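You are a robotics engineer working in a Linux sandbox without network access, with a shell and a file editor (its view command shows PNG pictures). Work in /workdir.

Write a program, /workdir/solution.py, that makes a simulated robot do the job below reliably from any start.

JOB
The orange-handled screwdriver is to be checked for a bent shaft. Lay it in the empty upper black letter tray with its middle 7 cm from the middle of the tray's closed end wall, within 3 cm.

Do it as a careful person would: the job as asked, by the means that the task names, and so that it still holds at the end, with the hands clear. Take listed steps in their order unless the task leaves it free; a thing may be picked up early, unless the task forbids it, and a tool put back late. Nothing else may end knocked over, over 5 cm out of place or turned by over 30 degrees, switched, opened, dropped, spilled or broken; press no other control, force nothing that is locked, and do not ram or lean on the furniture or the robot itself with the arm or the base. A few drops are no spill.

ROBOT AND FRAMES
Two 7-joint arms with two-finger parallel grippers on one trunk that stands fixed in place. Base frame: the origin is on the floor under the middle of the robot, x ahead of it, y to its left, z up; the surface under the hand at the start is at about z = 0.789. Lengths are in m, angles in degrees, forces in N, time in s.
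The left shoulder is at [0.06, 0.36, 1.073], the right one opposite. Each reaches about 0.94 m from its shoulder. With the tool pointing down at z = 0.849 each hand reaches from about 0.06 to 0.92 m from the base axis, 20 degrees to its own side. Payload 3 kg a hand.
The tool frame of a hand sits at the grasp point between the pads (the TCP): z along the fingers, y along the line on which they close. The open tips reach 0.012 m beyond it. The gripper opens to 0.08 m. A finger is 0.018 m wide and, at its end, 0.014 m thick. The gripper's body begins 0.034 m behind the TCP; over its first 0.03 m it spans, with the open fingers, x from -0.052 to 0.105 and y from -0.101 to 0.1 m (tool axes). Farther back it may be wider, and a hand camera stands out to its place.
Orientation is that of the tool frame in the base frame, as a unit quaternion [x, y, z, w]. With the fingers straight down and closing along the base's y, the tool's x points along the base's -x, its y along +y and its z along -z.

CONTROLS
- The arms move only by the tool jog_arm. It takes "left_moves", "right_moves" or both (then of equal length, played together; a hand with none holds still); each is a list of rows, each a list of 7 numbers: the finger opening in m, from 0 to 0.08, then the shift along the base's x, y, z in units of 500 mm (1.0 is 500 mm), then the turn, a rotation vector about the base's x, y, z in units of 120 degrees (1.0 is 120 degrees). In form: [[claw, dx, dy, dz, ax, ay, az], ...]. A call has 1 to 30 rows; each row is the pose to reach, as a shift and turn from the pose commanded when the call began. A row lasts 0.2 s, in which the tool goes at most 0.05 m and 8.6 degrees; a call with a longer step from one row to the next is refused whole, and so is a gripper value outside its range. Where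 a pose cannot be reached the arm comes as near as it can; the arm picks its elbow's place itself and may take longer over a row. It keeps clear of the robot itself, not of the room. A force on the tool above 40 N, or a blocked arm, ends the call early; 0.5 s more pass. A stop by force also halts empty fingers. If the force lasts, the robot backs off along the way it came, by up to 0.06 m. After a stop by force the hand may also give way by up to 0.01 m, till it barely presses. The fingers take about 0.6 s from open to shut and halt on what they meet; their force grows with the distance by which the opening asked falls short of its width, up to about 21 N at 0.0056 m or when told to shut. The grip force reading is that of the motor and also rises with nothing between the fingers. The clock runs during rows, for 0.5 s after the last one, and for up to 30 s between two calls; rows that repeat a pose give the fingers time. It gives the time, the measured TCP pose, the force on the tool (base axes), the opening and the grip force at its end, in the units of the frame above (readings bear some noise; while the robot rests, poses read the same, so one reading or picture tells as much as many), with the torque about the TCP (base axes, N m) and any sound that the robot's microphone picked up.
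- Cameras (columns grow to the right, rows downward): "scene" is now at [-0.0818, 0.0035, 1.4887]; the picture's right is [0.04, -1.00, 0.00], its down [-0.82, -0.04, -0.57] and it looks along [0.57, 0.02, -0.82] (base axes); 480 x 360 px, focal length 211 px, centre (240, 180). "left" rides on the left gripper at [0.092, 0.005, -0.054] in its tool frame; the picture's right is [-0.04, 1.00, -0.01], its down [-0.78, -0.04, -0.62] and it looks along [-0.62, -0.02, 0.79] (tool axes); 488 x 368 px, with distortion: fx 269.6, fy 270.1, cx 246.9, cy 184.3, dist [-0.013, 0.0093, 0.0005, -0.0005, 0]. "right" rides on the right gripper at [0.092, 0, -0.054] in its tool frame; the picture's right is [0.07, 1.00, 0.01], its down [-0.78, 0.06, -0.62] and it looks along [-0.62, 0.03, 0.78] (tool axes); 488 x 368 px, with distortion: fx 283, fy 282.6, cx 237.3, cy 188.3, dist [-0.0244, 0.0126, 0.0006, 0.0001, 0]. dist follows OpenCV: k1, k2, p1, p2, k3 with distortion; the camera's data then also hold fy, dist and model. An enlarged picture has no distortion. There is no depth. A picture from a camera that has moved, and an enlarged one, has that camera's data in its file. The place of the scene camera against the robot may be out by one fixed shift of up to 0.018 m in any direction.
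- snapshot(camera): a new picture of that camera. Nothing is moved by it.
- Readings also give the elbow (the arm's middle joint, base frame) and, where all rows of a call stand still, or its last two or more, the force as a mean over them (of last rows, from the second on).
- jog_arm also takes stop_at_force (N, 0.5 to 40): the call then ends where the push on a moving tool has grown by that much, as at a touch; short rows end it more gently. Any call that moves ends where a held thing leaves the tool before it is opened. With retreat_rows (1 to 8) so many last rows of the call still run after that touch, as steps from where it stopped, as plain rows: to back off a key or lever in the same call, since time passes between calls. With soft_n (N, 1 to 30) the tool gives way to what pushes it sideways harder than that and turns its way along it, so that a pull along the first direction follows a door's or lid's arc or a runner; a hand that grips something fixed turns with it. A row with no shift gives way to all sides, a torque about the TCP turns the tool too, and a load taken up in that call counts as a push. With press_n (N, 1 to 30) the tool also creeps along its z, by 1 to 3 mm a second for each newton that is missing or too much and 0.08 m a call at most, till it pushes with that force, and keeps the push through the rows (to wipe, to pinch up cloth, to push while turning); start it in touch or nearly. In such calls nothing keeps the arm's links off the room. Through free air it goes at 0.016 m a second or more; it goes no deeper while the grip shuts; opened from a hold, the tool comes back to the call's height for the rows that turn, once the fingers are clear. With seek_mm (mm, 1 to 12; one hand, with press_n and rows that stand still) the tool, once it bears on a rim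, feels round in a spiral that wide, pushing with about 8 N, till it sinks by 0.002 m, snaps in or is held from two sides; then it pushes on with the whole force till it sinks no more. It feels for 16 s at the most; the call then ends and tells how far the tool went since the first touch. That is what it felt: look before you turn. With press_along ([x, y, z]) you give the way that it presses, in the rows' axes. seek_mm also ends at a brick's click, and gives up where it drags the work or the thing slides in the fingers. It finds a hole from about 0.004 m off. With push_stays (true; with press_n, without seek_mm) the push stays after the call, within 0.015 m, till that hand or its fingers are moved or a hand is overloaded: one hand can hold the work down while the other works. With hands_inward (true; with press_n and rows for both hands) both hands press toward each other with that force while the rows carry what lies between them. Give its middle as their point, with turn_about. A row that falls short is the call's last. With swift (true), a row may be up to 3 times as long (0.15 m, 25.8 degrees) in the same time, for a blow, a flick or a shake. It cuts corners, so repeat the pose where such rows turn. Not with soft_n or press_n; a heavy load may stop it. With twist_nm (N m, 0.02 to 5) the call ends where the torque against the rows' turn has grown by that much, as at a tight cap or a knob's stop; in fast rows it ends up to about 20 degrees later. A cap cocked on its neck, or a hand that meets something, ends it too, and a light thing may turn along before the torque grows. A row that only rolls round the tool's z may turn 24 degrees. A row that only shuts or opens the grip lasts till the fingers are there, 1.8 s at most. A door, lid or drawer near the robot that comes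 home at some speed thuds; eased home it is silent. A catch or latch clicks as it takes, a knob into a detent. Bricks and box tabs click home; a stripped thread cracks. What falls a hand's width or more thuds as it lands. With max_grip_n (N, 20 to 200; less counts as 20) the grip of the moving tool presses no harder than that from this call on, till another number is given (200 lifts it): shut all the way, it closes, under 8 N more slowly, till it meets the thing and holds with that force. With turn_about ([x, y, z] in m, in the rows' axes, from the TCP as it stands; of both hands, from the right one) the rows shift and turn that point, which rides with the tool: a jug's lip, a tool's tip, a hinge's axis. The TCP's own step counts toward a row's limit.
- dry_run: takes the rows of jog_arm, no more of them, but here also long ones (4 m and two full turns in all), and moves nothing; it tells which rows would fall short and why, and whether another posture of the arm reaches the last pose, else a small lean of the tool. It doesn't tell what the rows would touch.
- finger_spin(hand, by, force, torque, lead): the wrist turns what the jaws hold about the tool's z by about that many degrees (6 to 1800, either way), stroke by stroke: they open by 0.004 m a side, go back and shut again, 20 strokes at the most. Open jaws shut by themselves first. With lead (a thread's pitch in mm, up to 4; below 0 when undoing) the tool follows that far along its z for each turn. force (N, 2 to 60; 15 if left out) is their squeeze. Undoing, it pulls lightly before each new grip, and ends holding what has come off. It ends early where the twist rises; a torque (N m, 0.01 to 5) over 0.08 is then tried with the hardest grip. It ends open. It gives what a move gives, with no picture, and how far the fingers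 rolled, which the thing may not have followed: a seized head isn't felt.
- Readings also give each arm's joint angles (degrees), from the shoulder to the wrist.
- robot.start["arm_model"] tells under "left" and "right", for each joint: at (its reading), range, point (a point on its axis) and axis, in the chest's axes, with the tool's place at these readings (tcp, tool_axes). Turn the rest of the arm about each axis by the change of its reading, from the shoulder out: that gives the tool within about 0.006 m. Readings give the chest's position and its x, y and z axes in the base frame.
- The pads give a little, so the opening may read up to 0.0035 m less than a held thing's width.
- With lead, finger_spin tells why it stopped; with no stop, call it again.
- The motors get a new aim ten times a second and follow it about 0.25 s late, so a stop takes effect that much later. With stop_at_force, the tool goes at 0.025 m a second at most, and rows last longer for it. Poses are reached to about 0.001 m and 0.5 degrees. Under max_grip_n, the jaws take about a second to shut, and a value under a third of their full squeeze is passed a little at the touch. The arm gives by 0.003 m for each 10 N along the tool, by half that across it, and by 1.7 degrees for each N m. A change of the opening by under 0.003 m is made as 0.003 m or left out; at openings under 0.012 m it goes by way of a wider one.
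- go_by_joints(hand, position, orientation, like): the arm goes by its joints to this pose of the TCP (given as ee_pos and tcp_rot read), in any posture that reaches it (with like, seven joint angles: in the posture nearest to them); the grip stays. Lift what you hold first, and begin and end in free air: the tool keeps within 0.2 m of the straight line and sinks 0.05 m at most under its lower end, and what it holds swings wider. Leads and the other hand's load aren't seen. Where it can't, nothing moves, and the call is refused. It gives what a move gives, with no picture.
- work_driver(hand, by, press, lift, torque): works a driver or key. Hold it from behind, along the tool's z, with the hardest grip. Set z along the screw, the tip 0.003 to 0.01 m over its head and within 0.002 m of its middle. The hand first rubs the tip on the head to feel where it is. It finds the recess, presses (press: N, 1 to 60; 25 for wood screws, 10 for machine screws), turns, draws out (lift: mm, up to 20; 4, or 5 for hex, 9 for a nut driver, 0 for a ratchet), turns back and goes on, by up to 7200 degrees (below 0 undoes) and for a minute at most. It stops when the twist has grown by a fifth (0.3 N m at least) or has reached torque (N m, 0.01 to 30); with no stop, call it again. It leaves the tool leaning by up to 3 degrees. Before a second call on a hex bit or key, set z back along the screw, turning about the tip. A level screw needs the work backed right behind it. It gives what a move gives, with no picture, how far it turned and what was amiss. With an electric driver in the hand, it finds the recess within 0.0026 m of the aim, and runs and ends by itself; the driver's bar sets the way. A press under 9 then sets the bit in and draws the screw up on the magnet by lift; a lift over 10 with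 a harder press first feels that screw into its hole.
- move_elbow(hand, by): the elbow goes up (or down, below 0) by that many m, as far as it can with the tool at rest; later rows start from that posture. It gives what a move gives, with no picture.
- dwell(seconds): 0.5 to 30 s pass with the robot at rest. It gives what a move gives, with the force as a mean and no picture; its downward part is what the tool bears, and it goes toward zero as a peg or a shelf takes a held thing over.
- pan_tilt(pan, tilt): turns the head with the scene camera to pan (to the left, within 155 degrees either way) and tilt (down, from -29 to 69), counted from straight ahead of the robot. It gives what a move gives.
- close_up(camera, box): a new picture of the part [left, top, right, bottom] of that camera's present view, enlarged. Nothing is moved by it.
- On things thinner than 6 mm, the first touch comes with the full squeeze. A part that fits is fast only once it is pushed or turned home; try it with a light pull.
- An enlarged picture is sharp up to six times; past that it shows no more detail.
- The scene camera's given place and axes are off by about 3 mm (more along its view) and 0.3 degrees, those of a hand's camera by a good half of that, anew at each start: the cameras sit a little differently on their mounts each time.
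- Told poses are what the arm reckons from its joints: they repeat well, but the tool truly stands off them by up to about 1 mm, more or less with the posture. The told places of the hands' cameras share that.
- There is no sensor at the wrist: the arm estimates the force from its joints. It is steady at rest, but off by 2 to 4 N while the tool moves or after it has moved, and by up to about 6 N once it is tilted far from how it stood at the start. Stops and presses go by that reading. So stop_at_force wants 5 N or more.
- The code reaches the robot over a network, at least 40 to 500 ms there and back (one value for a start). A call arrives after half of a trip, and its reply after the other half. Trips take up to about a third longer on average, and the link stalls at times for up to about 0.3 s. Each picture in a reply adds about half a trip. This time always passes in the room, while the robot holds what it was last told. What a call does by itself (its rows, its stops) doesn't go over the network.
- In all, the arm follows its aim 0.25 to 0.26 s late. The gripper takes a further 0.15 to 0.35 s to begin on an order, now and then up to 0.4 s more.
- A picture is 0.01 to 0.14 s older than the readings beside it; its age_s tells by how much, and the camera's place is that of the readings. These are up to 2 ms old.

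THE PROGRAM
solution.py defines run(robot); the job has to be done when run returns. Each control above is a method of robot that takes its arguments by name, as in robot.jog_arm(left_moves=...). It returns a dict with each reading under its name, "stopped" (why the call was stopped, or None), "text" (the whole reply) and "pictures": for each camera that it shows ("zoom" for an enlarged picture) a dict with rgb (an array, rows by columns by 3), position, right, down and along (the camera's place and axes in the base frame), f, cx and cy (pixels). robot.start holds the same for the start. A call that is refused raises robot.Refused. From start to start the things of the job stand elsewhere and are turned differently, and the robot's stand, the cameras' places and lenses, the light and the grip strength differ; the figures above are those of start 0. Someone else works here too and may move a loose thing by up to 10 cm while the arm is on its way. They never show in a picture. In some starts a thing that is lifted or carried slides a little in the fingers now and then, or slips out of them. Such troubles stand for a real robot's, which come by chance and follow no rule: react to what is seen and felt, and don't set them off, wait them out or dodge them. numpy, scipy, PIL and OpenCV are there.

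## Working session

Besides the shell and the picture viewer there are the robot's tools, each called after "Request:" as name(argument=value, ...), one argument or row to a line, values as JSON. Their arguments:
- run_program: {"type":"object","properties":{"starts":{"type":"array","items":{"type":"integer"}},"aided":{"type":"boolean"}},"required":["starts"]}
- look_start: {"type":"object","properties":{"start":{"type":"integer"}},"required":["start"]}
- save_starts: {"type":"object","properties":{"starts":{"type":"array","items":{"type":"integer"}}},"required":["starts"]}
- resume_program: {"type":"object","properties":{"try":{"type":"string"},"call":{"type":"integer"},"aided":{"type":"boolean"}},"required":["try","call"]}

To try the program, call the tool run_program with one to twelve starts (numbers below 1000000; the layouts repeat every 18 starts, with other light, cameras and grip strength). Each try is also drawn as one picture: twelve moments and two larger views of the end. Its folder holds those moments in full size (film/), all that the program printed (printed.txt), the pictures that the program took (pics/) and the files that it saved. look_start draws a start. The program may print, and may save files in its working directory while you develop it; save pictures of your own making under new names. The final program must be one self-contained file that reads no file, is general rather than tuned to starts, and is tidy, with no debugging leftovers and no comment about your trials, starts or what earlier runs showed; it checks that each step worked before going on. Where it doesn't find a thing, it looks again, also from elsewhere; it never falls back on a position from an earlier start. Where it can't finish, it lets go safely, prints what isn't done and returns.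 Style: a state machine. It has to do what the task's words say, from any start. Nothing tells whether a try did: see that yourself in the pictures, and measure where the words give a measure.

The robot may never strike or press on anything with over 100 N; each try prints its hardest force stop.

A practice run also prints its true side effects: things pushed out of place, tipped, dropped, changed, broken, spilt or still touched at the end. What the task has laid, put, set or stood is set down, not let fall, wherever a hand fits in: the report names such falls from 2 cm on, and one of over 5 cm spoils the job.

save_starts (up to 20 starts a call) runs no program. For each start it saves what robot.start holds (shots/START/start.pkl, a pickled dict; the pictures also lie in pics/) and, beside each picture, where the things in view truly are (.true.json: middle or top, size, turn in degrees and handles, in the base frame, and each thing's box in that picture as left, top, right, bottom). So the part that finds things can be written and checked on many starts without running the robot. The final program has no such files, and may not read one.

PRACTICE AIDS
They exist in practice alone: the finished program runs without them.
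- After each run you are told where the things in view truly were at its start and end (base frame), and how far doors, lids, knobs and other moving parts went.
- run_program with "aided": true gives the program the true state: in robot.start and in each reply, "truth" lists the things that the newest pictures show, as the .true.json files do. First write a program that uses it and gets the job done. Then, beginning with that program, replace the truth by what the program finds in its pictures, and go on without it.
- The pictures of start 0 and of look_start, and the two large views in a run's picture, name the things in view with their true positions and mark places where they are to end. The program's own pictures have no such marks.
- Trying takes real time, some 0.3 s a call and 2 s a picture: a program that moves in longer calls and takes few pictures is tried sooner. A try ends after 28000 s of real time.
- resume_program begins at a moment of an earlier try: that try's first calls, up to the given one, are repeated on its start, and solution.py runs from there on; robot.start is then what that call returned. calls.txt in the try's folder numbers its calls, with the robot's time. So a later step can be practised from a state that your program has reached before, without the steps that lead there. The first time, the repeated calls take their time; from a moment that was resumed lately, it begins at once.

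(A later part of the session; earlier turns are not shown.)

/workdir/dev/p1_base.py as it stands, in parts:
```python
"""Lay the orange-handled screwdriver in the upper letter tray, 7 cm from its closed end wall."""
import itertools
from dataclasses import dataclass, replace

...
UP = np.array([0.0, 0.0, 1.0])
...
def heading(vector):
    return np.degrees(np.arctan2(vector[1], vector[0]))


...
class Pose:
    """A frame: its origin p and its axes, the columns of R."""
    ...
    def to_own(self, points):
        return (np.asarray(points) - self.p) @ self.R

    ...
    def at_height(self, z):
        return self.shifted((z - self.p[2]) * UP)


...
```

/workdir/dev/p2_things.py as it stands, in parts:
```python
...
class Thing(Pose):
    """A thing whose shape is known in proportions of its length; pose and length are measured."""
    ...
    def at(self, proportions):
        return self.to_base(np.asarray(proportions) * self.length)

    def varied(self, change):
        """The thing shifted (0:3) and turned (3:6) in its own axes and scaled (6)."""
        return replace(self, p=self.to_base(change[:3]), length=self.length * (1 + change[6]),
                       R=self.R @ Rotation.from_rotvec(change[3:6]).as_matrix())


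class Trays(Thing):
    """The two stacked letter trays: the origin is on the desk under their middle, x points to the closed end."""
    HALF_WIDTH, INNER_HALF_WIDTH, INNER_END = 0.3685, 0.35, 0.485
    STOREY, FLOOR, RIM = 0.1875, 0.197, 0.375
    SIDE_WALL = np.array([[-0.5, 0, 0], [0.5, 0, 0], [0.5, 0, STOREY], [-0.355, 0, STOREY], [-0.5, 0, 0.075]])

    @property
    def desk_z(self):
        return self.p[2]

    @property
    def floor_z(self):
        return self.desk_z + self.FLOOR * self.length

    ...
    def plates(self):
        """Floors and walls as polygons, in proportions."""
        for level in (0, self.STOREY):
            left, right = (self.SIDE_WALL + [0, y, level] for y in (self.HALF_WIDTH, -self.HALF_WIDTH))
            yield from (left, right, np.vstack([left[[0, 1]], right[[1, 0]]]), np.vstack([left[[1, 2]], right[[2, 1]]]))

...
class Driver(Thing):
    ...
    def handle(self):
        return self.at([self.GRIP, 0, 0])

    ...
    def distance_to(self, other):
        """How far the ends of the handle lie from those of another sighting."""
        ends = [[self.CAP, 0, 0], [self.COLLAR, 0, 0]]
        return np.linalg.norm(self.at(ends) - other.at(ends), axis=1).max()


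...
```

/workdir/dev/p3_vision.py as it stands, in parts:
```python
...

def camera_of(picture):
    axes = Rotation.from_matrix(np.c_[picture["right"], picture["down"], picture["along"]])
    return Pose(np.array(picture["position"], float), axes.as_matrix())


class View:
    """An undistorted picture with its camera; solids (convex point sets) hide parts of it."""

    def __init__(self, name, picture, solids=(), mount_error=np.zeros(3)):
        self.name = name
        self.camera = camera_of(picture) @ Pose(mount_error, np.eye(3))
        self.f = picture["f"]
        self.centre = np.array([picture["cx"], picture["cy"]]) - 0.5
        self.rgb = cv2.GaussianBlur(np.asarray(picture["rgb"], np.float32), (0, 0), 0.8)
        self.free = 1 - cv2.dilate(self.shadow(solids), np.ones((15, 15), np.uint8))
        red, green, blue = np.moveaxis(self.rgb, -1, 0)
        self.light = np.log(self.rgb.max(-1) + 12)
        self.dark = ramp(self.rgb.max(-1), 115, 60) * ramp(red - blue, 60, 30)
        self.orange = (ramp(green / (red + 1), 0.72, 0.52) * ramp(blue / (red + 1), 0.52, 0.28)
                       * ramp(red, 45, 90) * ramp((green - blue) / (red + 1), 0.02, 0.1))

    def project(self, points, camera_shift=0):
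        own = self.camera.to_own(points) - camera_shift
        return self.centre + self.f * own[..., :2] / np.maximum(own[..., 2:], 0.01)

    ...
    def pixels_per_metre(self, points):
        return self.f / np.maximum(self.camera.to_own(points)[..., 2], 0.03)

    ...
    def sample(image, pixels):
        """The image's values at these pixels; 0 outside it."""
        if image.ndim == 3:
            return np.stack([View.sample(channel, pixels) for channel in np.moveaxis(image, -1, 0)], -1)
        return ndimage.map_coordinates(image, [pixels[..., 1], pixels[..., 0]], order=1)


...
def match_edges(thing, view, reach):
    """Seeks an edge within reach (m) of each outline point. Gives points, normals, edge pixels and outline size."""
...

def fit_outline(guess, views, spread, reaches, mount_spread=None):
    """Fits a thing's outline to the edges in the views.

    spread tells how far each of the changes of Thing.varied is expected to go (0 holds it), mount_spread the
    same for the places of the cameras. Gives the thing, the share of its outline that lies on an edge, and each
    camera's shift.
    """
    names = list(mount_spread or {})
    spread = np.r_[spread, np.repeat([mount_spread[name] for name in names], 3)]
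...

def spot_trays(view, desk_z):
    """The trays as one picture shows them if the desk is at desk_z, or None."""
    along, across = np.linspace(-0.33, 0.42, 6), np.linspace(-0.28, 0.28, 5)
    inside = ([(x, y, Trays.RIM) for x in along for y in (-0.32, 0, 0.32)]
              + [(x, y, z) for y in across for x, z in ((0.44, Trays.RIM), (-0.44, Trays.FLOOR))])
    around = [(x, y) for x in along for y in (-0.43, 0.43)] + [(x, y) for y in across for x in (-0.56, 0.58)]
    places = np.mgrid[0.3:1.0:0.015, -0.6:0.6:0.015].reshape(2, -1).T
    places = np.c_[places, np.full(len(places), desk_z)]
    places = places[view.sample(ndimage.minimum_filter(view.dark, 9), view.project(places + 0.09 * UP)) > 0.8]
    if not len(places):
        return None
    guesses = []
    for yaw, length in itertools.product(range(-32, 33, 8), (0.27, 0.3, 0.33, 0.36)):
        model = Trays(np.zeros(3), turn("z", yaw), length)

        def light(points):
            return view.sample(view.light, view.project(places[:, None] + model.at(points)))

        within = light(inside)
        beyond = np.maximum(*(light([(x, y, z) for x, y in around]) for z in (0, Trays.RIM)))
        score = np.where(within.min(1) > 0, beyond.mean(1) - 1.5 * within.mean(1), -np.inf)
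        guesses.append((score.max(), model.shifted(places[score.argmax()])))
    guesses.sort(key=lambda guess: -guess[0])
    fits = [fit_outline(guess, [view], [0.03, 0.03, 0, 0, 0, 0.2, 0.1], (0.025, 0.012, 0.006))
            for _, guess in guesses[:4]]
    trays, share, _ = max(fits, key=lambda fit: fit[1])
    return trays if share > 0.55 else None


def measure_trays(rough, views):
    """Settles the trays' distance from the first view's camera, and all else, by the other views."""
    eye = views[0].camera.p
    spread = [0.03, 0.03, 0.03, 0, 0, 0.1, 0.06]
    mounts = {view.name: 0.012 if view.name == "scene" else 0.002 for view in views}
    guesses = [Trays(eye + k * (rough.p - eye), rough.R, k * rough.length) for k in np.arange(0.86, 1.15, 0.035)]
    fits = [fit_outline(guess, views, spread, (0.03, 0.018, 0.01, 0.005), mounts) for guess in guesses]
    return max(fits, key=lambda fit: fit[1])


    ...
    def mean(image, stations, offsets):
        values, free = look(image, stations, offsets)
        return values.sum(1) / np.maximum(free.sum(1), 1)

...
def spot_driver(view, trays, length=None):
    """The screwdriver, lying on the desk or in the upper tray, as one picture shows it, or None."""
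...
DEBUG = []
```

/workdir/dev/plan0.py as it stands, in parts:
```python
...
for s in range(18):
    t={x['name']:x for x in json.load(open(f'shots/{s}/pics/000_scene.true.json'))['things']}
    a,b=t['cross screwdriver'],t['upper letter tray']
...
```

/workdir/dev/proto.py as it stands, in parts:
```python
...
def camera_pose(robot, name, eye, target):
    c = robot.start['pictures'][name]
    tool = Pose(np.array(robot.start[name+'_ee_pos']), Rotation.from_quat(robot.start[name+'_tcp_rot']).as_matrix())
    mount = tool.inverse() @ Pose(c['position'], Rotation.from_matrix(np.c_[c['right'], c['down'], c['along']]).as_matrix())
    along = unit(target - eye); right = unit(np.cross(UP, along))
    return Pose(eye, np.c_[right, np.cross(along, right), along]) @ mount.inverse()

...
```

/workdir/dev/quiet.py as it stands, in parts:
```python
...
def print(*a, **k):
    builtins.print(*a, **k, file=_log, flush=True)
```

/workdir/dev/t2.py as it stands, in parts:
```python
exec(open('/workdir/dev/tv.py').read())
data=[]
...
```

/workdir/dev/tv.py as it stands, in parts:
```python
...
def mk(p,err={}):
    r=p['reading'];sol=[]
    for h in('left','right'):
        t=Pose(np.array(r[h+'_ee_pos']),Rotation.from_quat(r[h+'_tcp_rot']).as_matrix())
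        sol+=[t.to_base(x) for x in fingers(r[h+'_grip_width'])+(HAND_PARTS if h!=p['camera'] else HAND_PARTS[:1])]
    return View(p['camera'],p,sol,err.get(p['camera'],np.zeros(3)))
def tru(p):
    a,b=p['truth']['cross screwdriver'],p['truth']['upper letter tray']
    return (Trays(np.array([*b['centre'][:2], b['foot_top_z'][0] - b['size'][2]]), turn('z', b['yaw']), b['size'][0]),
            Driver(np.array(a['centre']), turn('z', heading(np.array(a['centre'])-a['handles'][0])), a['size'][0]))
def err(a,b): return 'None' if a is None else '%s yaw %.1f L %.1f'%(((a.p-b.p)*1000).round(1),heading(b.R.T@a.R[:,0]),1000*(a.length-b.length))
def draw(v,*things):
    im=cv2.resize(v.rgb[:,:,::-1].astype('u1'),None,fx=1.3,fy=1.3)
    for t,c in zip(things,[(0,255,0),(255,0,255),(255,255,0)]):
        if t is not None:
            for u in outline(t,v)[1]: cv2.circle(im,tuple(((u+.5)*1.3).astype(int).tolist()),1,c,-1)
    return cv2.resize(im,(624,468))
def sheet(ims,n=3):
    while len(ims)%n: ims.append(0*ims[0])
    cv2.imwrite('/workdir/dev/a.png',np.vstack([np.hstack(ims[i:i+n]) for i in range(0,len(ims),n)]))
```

View /workdir/dev/a.png

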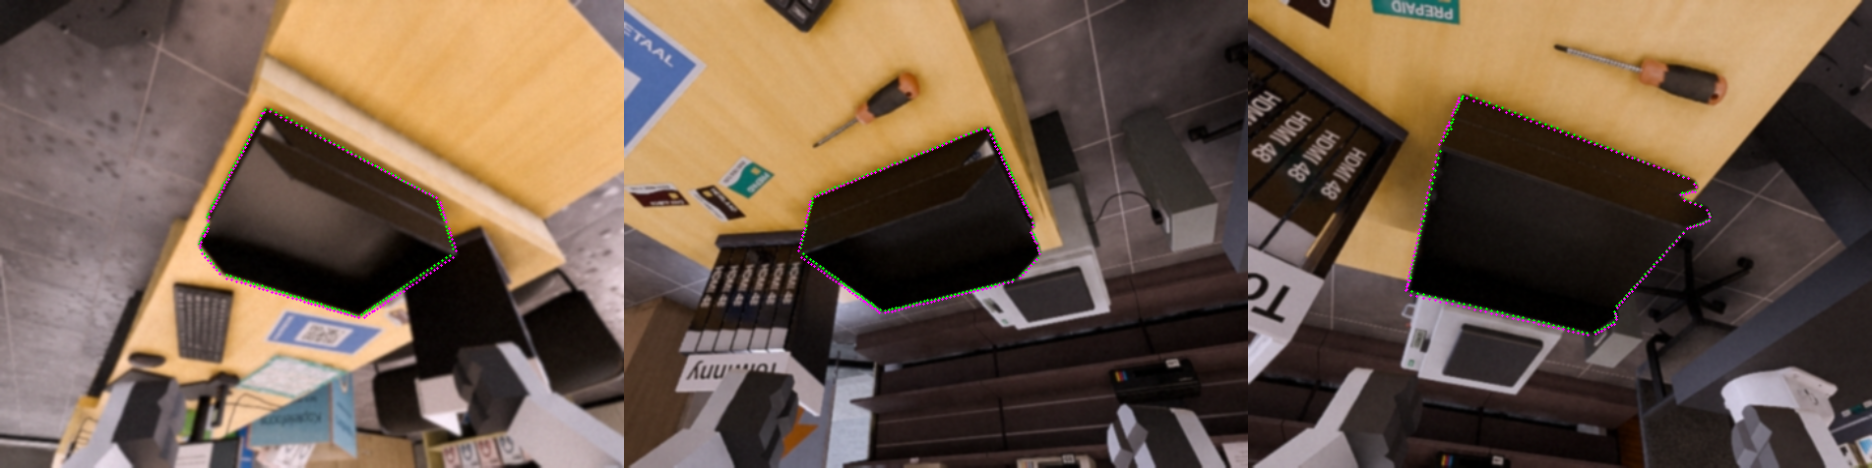

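```bash
cd /workdir && python3 - <<'E'
import re
p='dev/p3_vision.py'; s=open(p).read()
s=s.replace('''    def __init__(self, name, picture, solids=(), mount_error=np.zeros(3)):
        self.name = name
        self.camera = camera_of(picture) @ Pose(mount_error, np.eye(3))
''','''    def __init__(self, name, picture, solids):
        self.name = name
        self.camera = self.told_camera = camera_of(picture)
''')
s=s.replace('''    def project(self, points, camera_shift=0):
        own = self.camera.to_own(points) - camera_shift
''','''    def corrected(self, errors):
        """The view with its camera shifted and turned by its entry in errors."""
        if self.name not in errors:
            return self
        view, error = copy.copy(self), errors[self.name]
        view.camera = self.told_camera @ Pose(error[:3], Rotation.from_rotvec(error[3:]).as_matrix())
        return view

    def project(self, points):
        own = self.camera.to_own(points)
''')
a=s.index('def fit_outline'); b=s.index('def spot_trays')
s=s[:a]+'''def fit_outline(guess, views, spread, reaches, calibrate=False):
    """Fits a thing's outline to the edges in the views.

    spread tells how far each change of Thing.varied is expected to go (0 holds it). Gives the thing, the share
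    of its outline that lies on an edge and, with calibrate, the errors in the cameras' told poses.
    """
    names = sorted({view.name for view in views}) if calibrate else []
    spread = np.concatenate([spread] + [CAMERA_SPREAD[name] for name in names])
    loose = np.flatnonzero(spread)

    def unpack(x):
        change = np.zeros(len(spread))
        change[loose] = x * spread[loose]
        return guess.varied(change), dict(zip(names, change[7:].reshape(-1, 6)))

    def misses(x):
        thing, errors = unpack(x)
        parts = []
        for view, (points, normals, edges, _) in zip(views, matches):
            off = ((view.corrected(errors).project(thing.at(points)) - edges) * normals).sum(1)
            parts.append(off / np.hypot(0.6, 0.0007 * view.pixels_per_metre(guess.at(points))))
        return np.concatenate(parts)

    def residuals(x, soft):
        miss = misses(x)
        return np.r_[0.4 * soft * np.sign(miss) * np.sqrt(np.log1p((miss / soft) ** 2)), x]

    x, thing, errors = np.zeros(len(loose)), guess, {}
    for reach in reaches:
        matches = [match_edges(thing, view.corrected(errors), reach) for view in views]
        x = optimize.least_squares(residuals, x, args=(max(1.0, reach / 0.004),), max_nfev=8).x
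        thing, errors = unpack(x)
    return Fit(thing, (abs(misses(x)) < 2.5).sum() / max(30, sum(match[3] for match in matches)), errors)


'''+s[b:]
s=s.replace('''def camera_of(picture):''','''HAND_CAMERA_SPREAD = [0.0018, 0.0018, 0.0028, 0.003, 0.003, 0.003]
CAMERA_SPREAD = {"scene": [0.012] * 3 + [0.005] * 3, "left": HAND_CAMERA_SPREAD, "right": HAND_CAMERA_SPREAD}
Fit = namedtuple("Fit", "thing share errors")


def camera_of(picture):''')
s=s.replace('''    mounts = {view.name: 0.012 if view.name == "scene" else 0.002 for view in views}
''','').replace('(0.03, 0.018, 0.01, 0.005), mounts)','(0.03, 0.018, 0.01, 0.005), calibrate=True)').replace('fit: fit[1]','fit: fit.share')
open(p,'w').write(s)
p='dev/p1_base.py'; s=open(p).read()
s=s.replace('import itertools\n','import copy\nimport itertools\nfrom collections import namedtuple\n'); open(p,'w').write(s)
p='dev/p2_things.py'; s=open(p).read()
s=s.replace('''    SIDE_WALL = np.array([[-0.5, 0, 0], [0.5, 0, 0], [0.5, 0, STOREY], [-0.355, 0, STOREY], [-0.5, 0, 0.075]])
''','''    # The part of a side wall that looks dark; its glossy top edge does not.
    SIDE_WALL = np.array([[-0.498, 0.3675, 0], [0.498, 0.3675, 0], [0.498, 0.3675, 0.178],
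                          [-0.355, 0.3675, 0.178], [-0.498, 0.3675, 0.07]])
''').replace('''(self.SIDE_WALL + [0, y, level] for y in (self.HALF_WIDTH, -self.HALF_WIDTH))''','''(self.SIDE_WALL * [1, side, 1] + level * UP for side in (1, -1))''')
open(p,'w').write(s)
p='dev/tv.py'; s=open(p).read()
s=s.replace("sol,err.get(p['camera'],np.zeros(3)))","sol).corrected(err)"); open(p,'w').write(s)
E
cat > dev/t1.py <<'E'
exec(open('/workdir/dev/tv.py').read())
bad=[];cnt={}
for d in sorted(glob.glob('runs/00[56]*/pics.pkl')):
    P=pickle.load(open(d,'rb')); g=lambda t:next((p for p in P if p['tag']==t),None)
    T,D=tru(P[0]); t0=time.process_time()
    v=mk(g('area')); r=spot_trays(v,0.76); t1=time.process_time()
    vs=[v,mk(g('l1')),mk(g('r1'))]
    t,sh,s=measure_trays(r,vs); t2=time.process_time()
    print(d[9:-9],err(t,T),'%.2f'%sh,'t %.1f %.1f'%(t1-t0,t2-t1),end=' | ')
    if g('r2'):
        vs.append(mk(g('r2')));t,sh,s=fit_outline(t,vs,[.03,.03,.03,0,0,.1,.06],(.02,.01,.005),True); print(err(t,T),end=' | ')
    t,sh,s=fit_outline(t.at_height(T.p[2]),vs,[.03,.03,0,0,0,.1,.06],(.02,.01,.005),True); print(err(t,T))
    for i,p in enumerate(P):
        if p['tag'] in('area','ssd','r1','hover','low','done','donel','nudge0','nudge2') and i<20:
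            DEBUG.clear(); v=mk(p,s); x=spot_driver(v,t); D=tru(p)[1]
            ok=x is not None and x.distance_to(D)<0.006
            cnt.setdefault(p['tag'],[]).append((D.to_own(x.p)[:2]*1000).tolist()+[heading(D.R.T@x.R[:,0]),1000*(x.length-D.length)]+[y[1:3] for y in DEBUG if y[3] is x][0:1][0:1] and [*(D.to_own(x.p)[:2]*1000),heading(D.R.T@x.R[:,0]),1000*(x.length-D.length),*[y[:3] for y in DEBUG if y[3] is x][0]]) if ok else 0
            if not ok: print('    ',i,p['tag'],err(x,D),[y[:3] for y in DEBUG][:2]); bad.append(draw(v,x,D))
for k,v in cnt.items(): v=np.array(v); print(k,len(v),v.mean(0).round(2),v.std(0).round(2)[:4],v.min(0)[4:])
sheet([cv2.resize(b,(400,300)) for b in bad[:16]],4)
E
python3 dev/t1.py
```

```text
start1 [ 0.6 -1.3 -0.8] yaw -0.3 L -0.0 0.96 t 0.2 3.0 | [-0.8  0.4  0.1] yaw -0.3 L -0.5 | [-0.8  0.5  0. ] yaw -0.3 L -0.4
     18 donel [-6.7 -6.6 -0.9] yaw 5.3 L -10.6 [(0.62, 0.67, 0.72), (0.6, 0.64, 0.73)]
start0 [-1.   0.1  0.1] yaw -0.3 L 2.1 0.97 t 0.2 2.2 | [1.2 0.3 0.2] yaw -0.2 L 2.5 | [1.2 0.2 0. ] yaw -0.2 L 2.6
     3 ssd [-105.7   19.2   -1. ] yaw 175.0 L 2.1 [(0.42, 0.41, 0.63), (0.41, 0.42, 0.63)]
     5 r1 [-13.1  -4.9  -1. ] yaw -2.8 L -24.2 [(0.59, 0.61, 0.71), (0.56, 0.68, 0.65)]
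     8 low [-105.9   22.2   -1. ] yaw -179.8 L 3.6 [(0.67, 0.51, 0.57), (0.59, 0.58, 0.54)]
     9 area [ 2.1 -8.2  2. ] yaw -3.8 L -16.4 [(0.62, 0.61, 0.92), (0.62, 0.52, 0.62)]
     11 low [ 2.  -6.4  2. ] yaw -3.9 L -4.8 [(0.69, 0.71, 0.94), (0.67, 0.57, 0.53)]
     18 donel [ 1.7 -4.7  1.9] yaw -4.1 L -15.3 [(0.76, 0.72, 0.76), (0.72, 0.71, 0.72)]
start12 [ 1.   6.5 -8.4] yaw -0.6 L 5.3 0.91 t 0.2 3.1 | [ 1.7  2.  -6.6] yaw -0.5 L 4.5 | [0.5 1.1 0. ] yaw -0.5 L 1.4
     3 ssd [-4.6 -0.2  2. ] yaw 0.2 L 4.1 [(0.73, 0.62, 0.92), (0.6, 0.51, 0.58)]
     18 donel [-3.5 -1.7  2.4] yaw 4.8 L 2.2 [(0.75, 0.71, 0.75), (0.5, 0.36, 0.51)]
start14 [-1.7  1.1 -0.9] yaw -0.1 L 0.1 0.98 t 0.2 2.9 | [ 0.3 -0.3 -1.5] yaw -0.0 L 0.8 | [ 0.1 -0.3  0. ] yaw -0.0 L 0.2
     5 r1 [ 0.7 -4.3 -1. ] yaw -2.6 L -18.1 [(0.48, 0.51, 0.65), (0.47, 0.23, 0.6)]
     8 low [-10.1   4.1  -1. ] yaw 0.4 L 6.0 [(0.63, 0.62, 0.75), (0.49, 0.32, 1.0)]
     14 done [-101.4  281.9   64.6] yaw -53.9 L 3.0 [(0.5, 0.45, 0.97), (0.49, 0.44, 0.95)]
     15 donel [-97.5 273.4  64.6] yaw -56.7 L -40.2 [(0.56, 0.58, 0.67), (0.55, 0.58, 0.71)]
     17 hover None [(0.26, 0.26, 0.0), (0.26, 0.26, 0.0)]
     18 low None []
start15 [-0.4 -0.3  2.2] yaw -0.2 L -1.6 0.99 t 0.2 2.9 | [ 0.2 -0.1  1.6] yaw -0.1 L -1.3 | [ 0.4 -0.1  0. ] yaw -0.1 L -0.7
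     7 nudge0 [-3.4  0.7  1. ] yaw -3.8 L -19.6 [(0.58, 0.38, 0.61), (0.54, 0.62, 0.78)]
     18 donel [-6.5 -5.   0.1] yaw 4.2 L -9.4 [(0.73, 0.65, 0.78), (0.68, 0.67, 0.77)]
start16 [-0.6 -0.3 -1.7] yaw -0.1 L -0.1 0.98 t 0.2 2.5 | [-1.3 -0.4  0. ] yaw -0.1 L -0.9
     1 area None []
     3 ssd [-12.8   9.9  -1. ] yaw -6.8 L -56.4 [(0.4, 0.29, 0.92), (0.4, 0.3, 0.94)]
     5 r1 None [(0.33, 0.19, 0.7), (0.32, 0.27, 0.64)]
start17 [ 0.1 -1.2 -1.3] yaw -0.4 L 0.4 0.97 t 0.2 2.6 | [ 1.1  1.  -1.4] yaw -0.3 L 0.7 | [0.9 1.  0. ] yaw -0.3 L 0.2
     8 low [-113.3    8.8    0. ] yaw -177.4 L 1.2 [(0.69, 0.32, 0.97), (0.64, 0.32, 0.99)]
     15 donel [-4.7 -8.4  0.5] yaw 5.6 L -12.1 [(0.81, 0.75, 0.88), (0.79, 0.81, 0.88)]
start2 [-3.2 -2.1 -0.5] yaw 0.2 L -1.9 0.96 t 0.2 2.6 | [-1.3 -0.3  0.3] yaw 0.2 L -1.8 | [-1.3 -0.3  0. ] yaw 0.2 L -1.7
     5 r1 [ 5.8 -2.5 -2. ] yaw -3.2 L 2.0 [(0.35, 0.38, 0.69), (0.33, 0.33, 0.56)]
     8 low None [(0.67, 0.25, 0.69), (0.58, 0.23, 0.64)]
     18 donel [ -7.1 -10.   -1.9] yaw 4.7 L -9.2 [(0.64, 0.62, 0.76), (0.59, 0.58, 0.75)]
start3 [-1.4 -0.8 -1.7] yaw 0.1 L 0.0 0.97 t 0.2 2.3 | [-0.6 -0.2 -0.9] yaw 0.1 L -0.1 | [-0.8 -0.2  0. ] yaw 0.1 L -0.4
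     5 r1 [-9.1 -5.4  0. ] yaw -0.7 L -16.2 [(0.49, 0.53, 0.7), (0.49, 0.42, 0.72)]
     18 donel [ 0.2 -0.2  0.3] yaw -2.7 L -17.9 [(0.49, 0.38, 0.88), (0.45, 0.46, 0.83)]
start6 [-1.5  2.5 -1.5] yaw 0.5 L -0.6 0.96 t 0.2 2.6 | [-1.9  2.4  0. ] yaw 0.5 L -1.2
     1 area None [(0.26, 0.28, 0.91), (0.26, 0.28, 0.92)]
     5 r1 [-6.4 -0.   1. ] yaw -2.6 L -5.8 [(0.46, 0.46, 0.93), (0.45, 0.39, 0.84)]
start7 [-1.9  1.6 -3.4] yaw -0.3 L -0.6 0.96 t 0.2 3.0 | [ 0.2  1.4 -2.9] yaw -0.1 L -0.2 | [-0.2  1.4  0. ] yaw -0.1 L -1.2
     15 donel [-6.1 -5.  -0.9] yaw 5.4 L -7.9 [(0.85, 0.85, 0.74), (0.82, 0.81, 0.74)]
start8 [-0.2 -0.8  0.8] yaw -0.3 L -1.5 0.97 t 0.2 3.0 | [-0.4  0.4  1.9] yaw -0.3 L -1.7 | [-0.1  0.4  0. ] yaw -0.3 L -1.0
     15 donel [ 0.2 -4.  -1.7] yaw 3.0 L -23.2 [(0.79, 0.81, 0.63), (0.7, 0.82, 0.61)]
start9 [-0.8 -0.7 -1.8] yaw 0.3 L -1.4 0.97 t 0.2 3.0 | [-0.2  0.3 -1.7] yaw 0.3 L -1.2 | [-0.4  0.3  0. ] yaw 0.3 L -1.8
     1 area [-6.6  0.6  1. ] yaw 0.9 L 0.4 [(0.49, 0.57, 0.84), (0.49, 0.52, 0.95)]
     3 ssd [-4.7  0.8  1. ] yaw 0.9 L 4.9 [(0.6, 0.69, 0.91), (0.58, 0.71, 0.92)]
     9 area [-7.9  3.8  1. ] yaw 3.5 L -7.5 [(0.64, 0.61, 0.95), (0.6, 0.54, 0.58)]
     17 done [ 88.  314.6 -82.2] yaw 40.9 L -2.4 [(0.59, 0.64, 0.92), (0.53, 0.6, 0.87)]
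     18 donel [ 82.9 310.4 -82.2] yaw 45.7 L -9.9 [(0.87, 0.78, 0.87), (0.86, 0.85, 0.87)]
area 11 [-1.7  -0.12  0.08 -1.56  0.55  0.54  0.95] [1.23 1.79 0.5  2.21] [0.38       0.36000001 0.9       ]
ssd 9 [-0.65  0.03 -0.11  0.86  0.6   0.64  0.93] [1.15 1.56 0.51 1.36] [0.33000001 0.36000001 0.89      ]
r1 7 [-0.42 -1.23 -1.71  1.57  0.54  0.59  0.87] [1.82 1.97 1.53 3.52] [0.38999999 0.38       0.72      ]
nudge0 3 [-0.5  -1.1  -1.83  2.14  0.44  0.55  0.92] [2.84 0.58 0.74 4.  ] [0.40000001 0.38       0.89      ]
nudge2 4 [-1.89  1.1   1.3  -2.02  0.58  0.63  0.95] [1.32 0.92 0.33 2.2 ] [0.49000001 0.49000001 0.92      ]
hover 14 [-2.42  0.02  0.05 -1.6   0.63  0.7   0.95] [1.3  1.7  1.41 2.52] [0.40000001 0.50999999 0.9       ]
low 9 [-1.37  0.96  0.97  0.81  0.63  0.71  0.93] [1.07 0.96 0.89 1.94] [0.49000001 0.56999999 0.83      ]
done 9 [-1.92 -0.09 -0.29 -5.03  0.54  0.64  0.86] [2.37 1.8  1.43 6.51] [0.41999999 0.44999999 0.68      ]
```

View /workdir/dev/a.png

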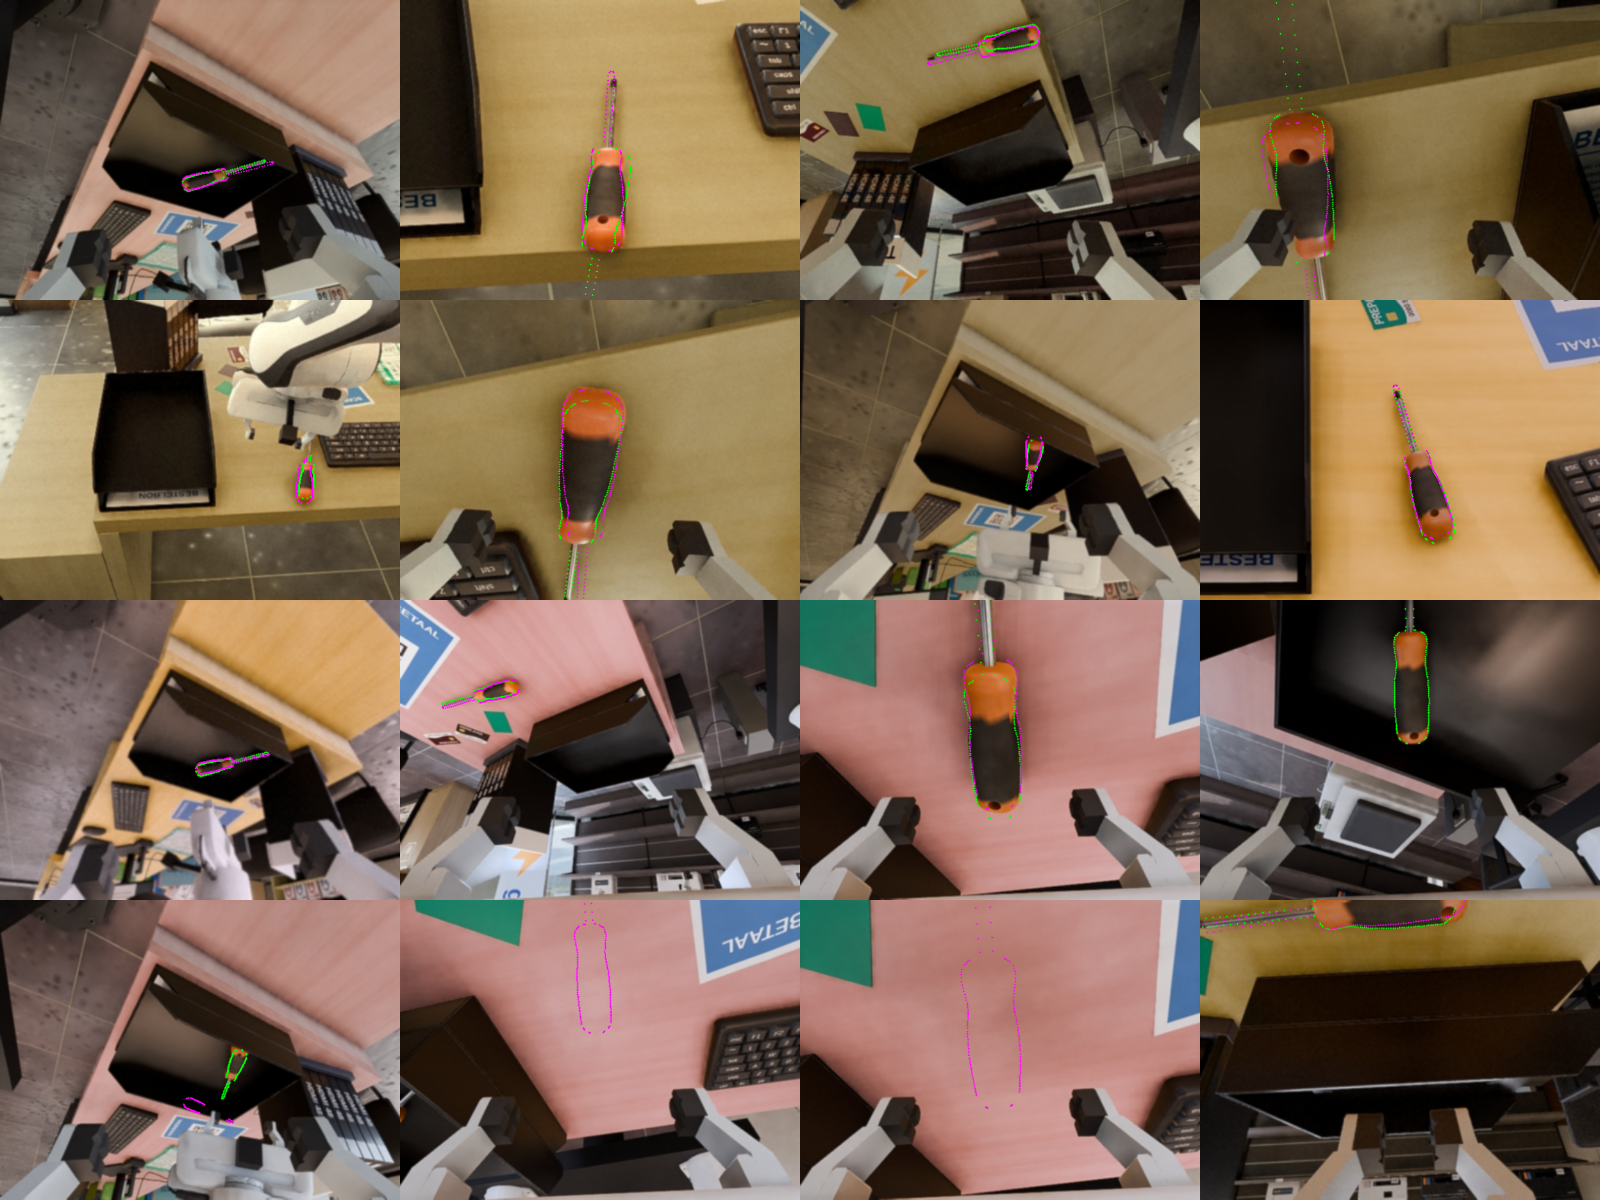

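```bash
cd /workdir && cat > dev/t3.py <<'E'
exec(open('/workdir/dev/tv.py').read())
import json
def crop(v,D):
    a,b=np.meshgrid(np.linspace(-.62,.55,390),np.linspace(.15,-.15,100))
    return v.sample(v.rgb,v.project(D.at(np.stack([a,b,0*a],-1))))[:,:,::-1].astype('u1').copy()
rows=[]
for d in sorted(glob.glob('runs/00[56]*/pics.pkl')):
    P=pickle.load(open(d,'rb')); g=lambda t:next((p for p in P if p['tag']==t),None)
    T,D=tru(P[0]); vs=[mk(g(t)) for t in('area','l1','r1','r2') if g(t)]
    t,sh,s=fit_outline(T,vs,[0,0,0,0,0,.01,0],(.02,.01,.005),True)
    V=[mk(g(t),s) for t in('ssd','r1','r2') if g(t)]
    x,sh,_=fit_outline(D.varied([0,0,-.002,0,.04,0,0]),V,[.005,.005,.005,0,.1,.05,.03],(.004,.003,.003))
    print(d[9:-9],(D.to_own(x.at([[0,0,0],[-.26,0,0]]))*1000).round(1).tolist(),'incl %.1f L %.1f sh %.2f'%(np.degrees(np.arcsin(x.R[2,0])),1000*(x.length-D.length),sh),'h/L %.3f'%((x.handle[2]-T.p[2])/x.length))
    im=crop(V[0],D); cv2.putText(im,d[14:-9],(2,15),0,.5,(0,255,0)); rows.append(im)
for s in (1,19,37,55,73,16,34,1006,12,1002,6):
    d=pickle.load(open(f'shots/{s}/start.pkl','rb')); t={x['name']:x for x in json.load(open(f'shots/{s}/pics/000_scene.true.json'))['things']}
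    im=crop(View('x',d['pictures']['right'],[]),tru({'truth':t})[1]); cv2.putText(im,'R%d'%s,(2,15),0,.5,(0,255,0)); rows.append(im)
sheet(rows,4)
E
python3 dev/t3.py
```

```text
start1 [[-1.0, -1.7, -1.9], [-57.3, -1.0, 1.5]] incl -3.5 L 3.0 sh 0.95 h/L 0.081
start0 [[-0.8, -0.7, -3.1], [-56.1, -0.3, 0.2]] incl -3.5 L 2.0 sh 0.95 h/L 0.076
start12 [[-1.8, -0.5, -2.2], [-48.1, -0.1, 0.6]] incl -3.4 L 2.3 sh 0.95 h/L 0.076
start14 [[0.1, 1.3, -4.3], [-58.8, 0.9, -0.9]] incl -3.4 L 3.9 sh 0.95 h/L 0.067
start15 [[-1.5, -0.2, -2.1], [-54.2, 0.1, 0.9]] incl -3.2 L 2.3 sh 0.97 h/L 0.073
start16 [[4.6, 0.8, -10.2], [-51.4, 1.1, -6.8]] incl -3.5 L 6.5 sh 0.96 h/L 0.043
start17 [[0.7, -0.5, -4.1], [-50.1, 0.0, -0.6]] incl -4.0 L 2.1 sh 0.94 h/L 0.074
start2 [[-7.1, -2.6, 4.2], [-64.4, -2.1, 8.5]] incl -4.3 L -0.9 sh 0.88 h/L 0.115
start3 [[-0.9, -0.6, -3.8], [-52.5, 0.3, -0.6]] incl -3.5 L 2.8 sh 0.97 h/L 0.072
start6 [[-3.3, -3.4, 0.4], [-54.9, -3.6, 5.4]] incl -5.5 L 4.2 sh 0.91 h/L 0.097
start7 [[1.1, -1.3, -5.2], [-53.3, -0.4, -1.9]] incl -3.5 L 3.8 sh 0.96 h/L 0.062
start8 [[-1.2, -1.0, -3.6], [-57.4, -0.8, -0.7]] incl -2.9 L 1.7 sh 0.97 h/L 0.075
start9 [[-2.0, -1.3, -2.3], [-54.1, -0.5, 0.8]] incl -3.5 L 3.8 sh 0.98 h/L 0.074
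```

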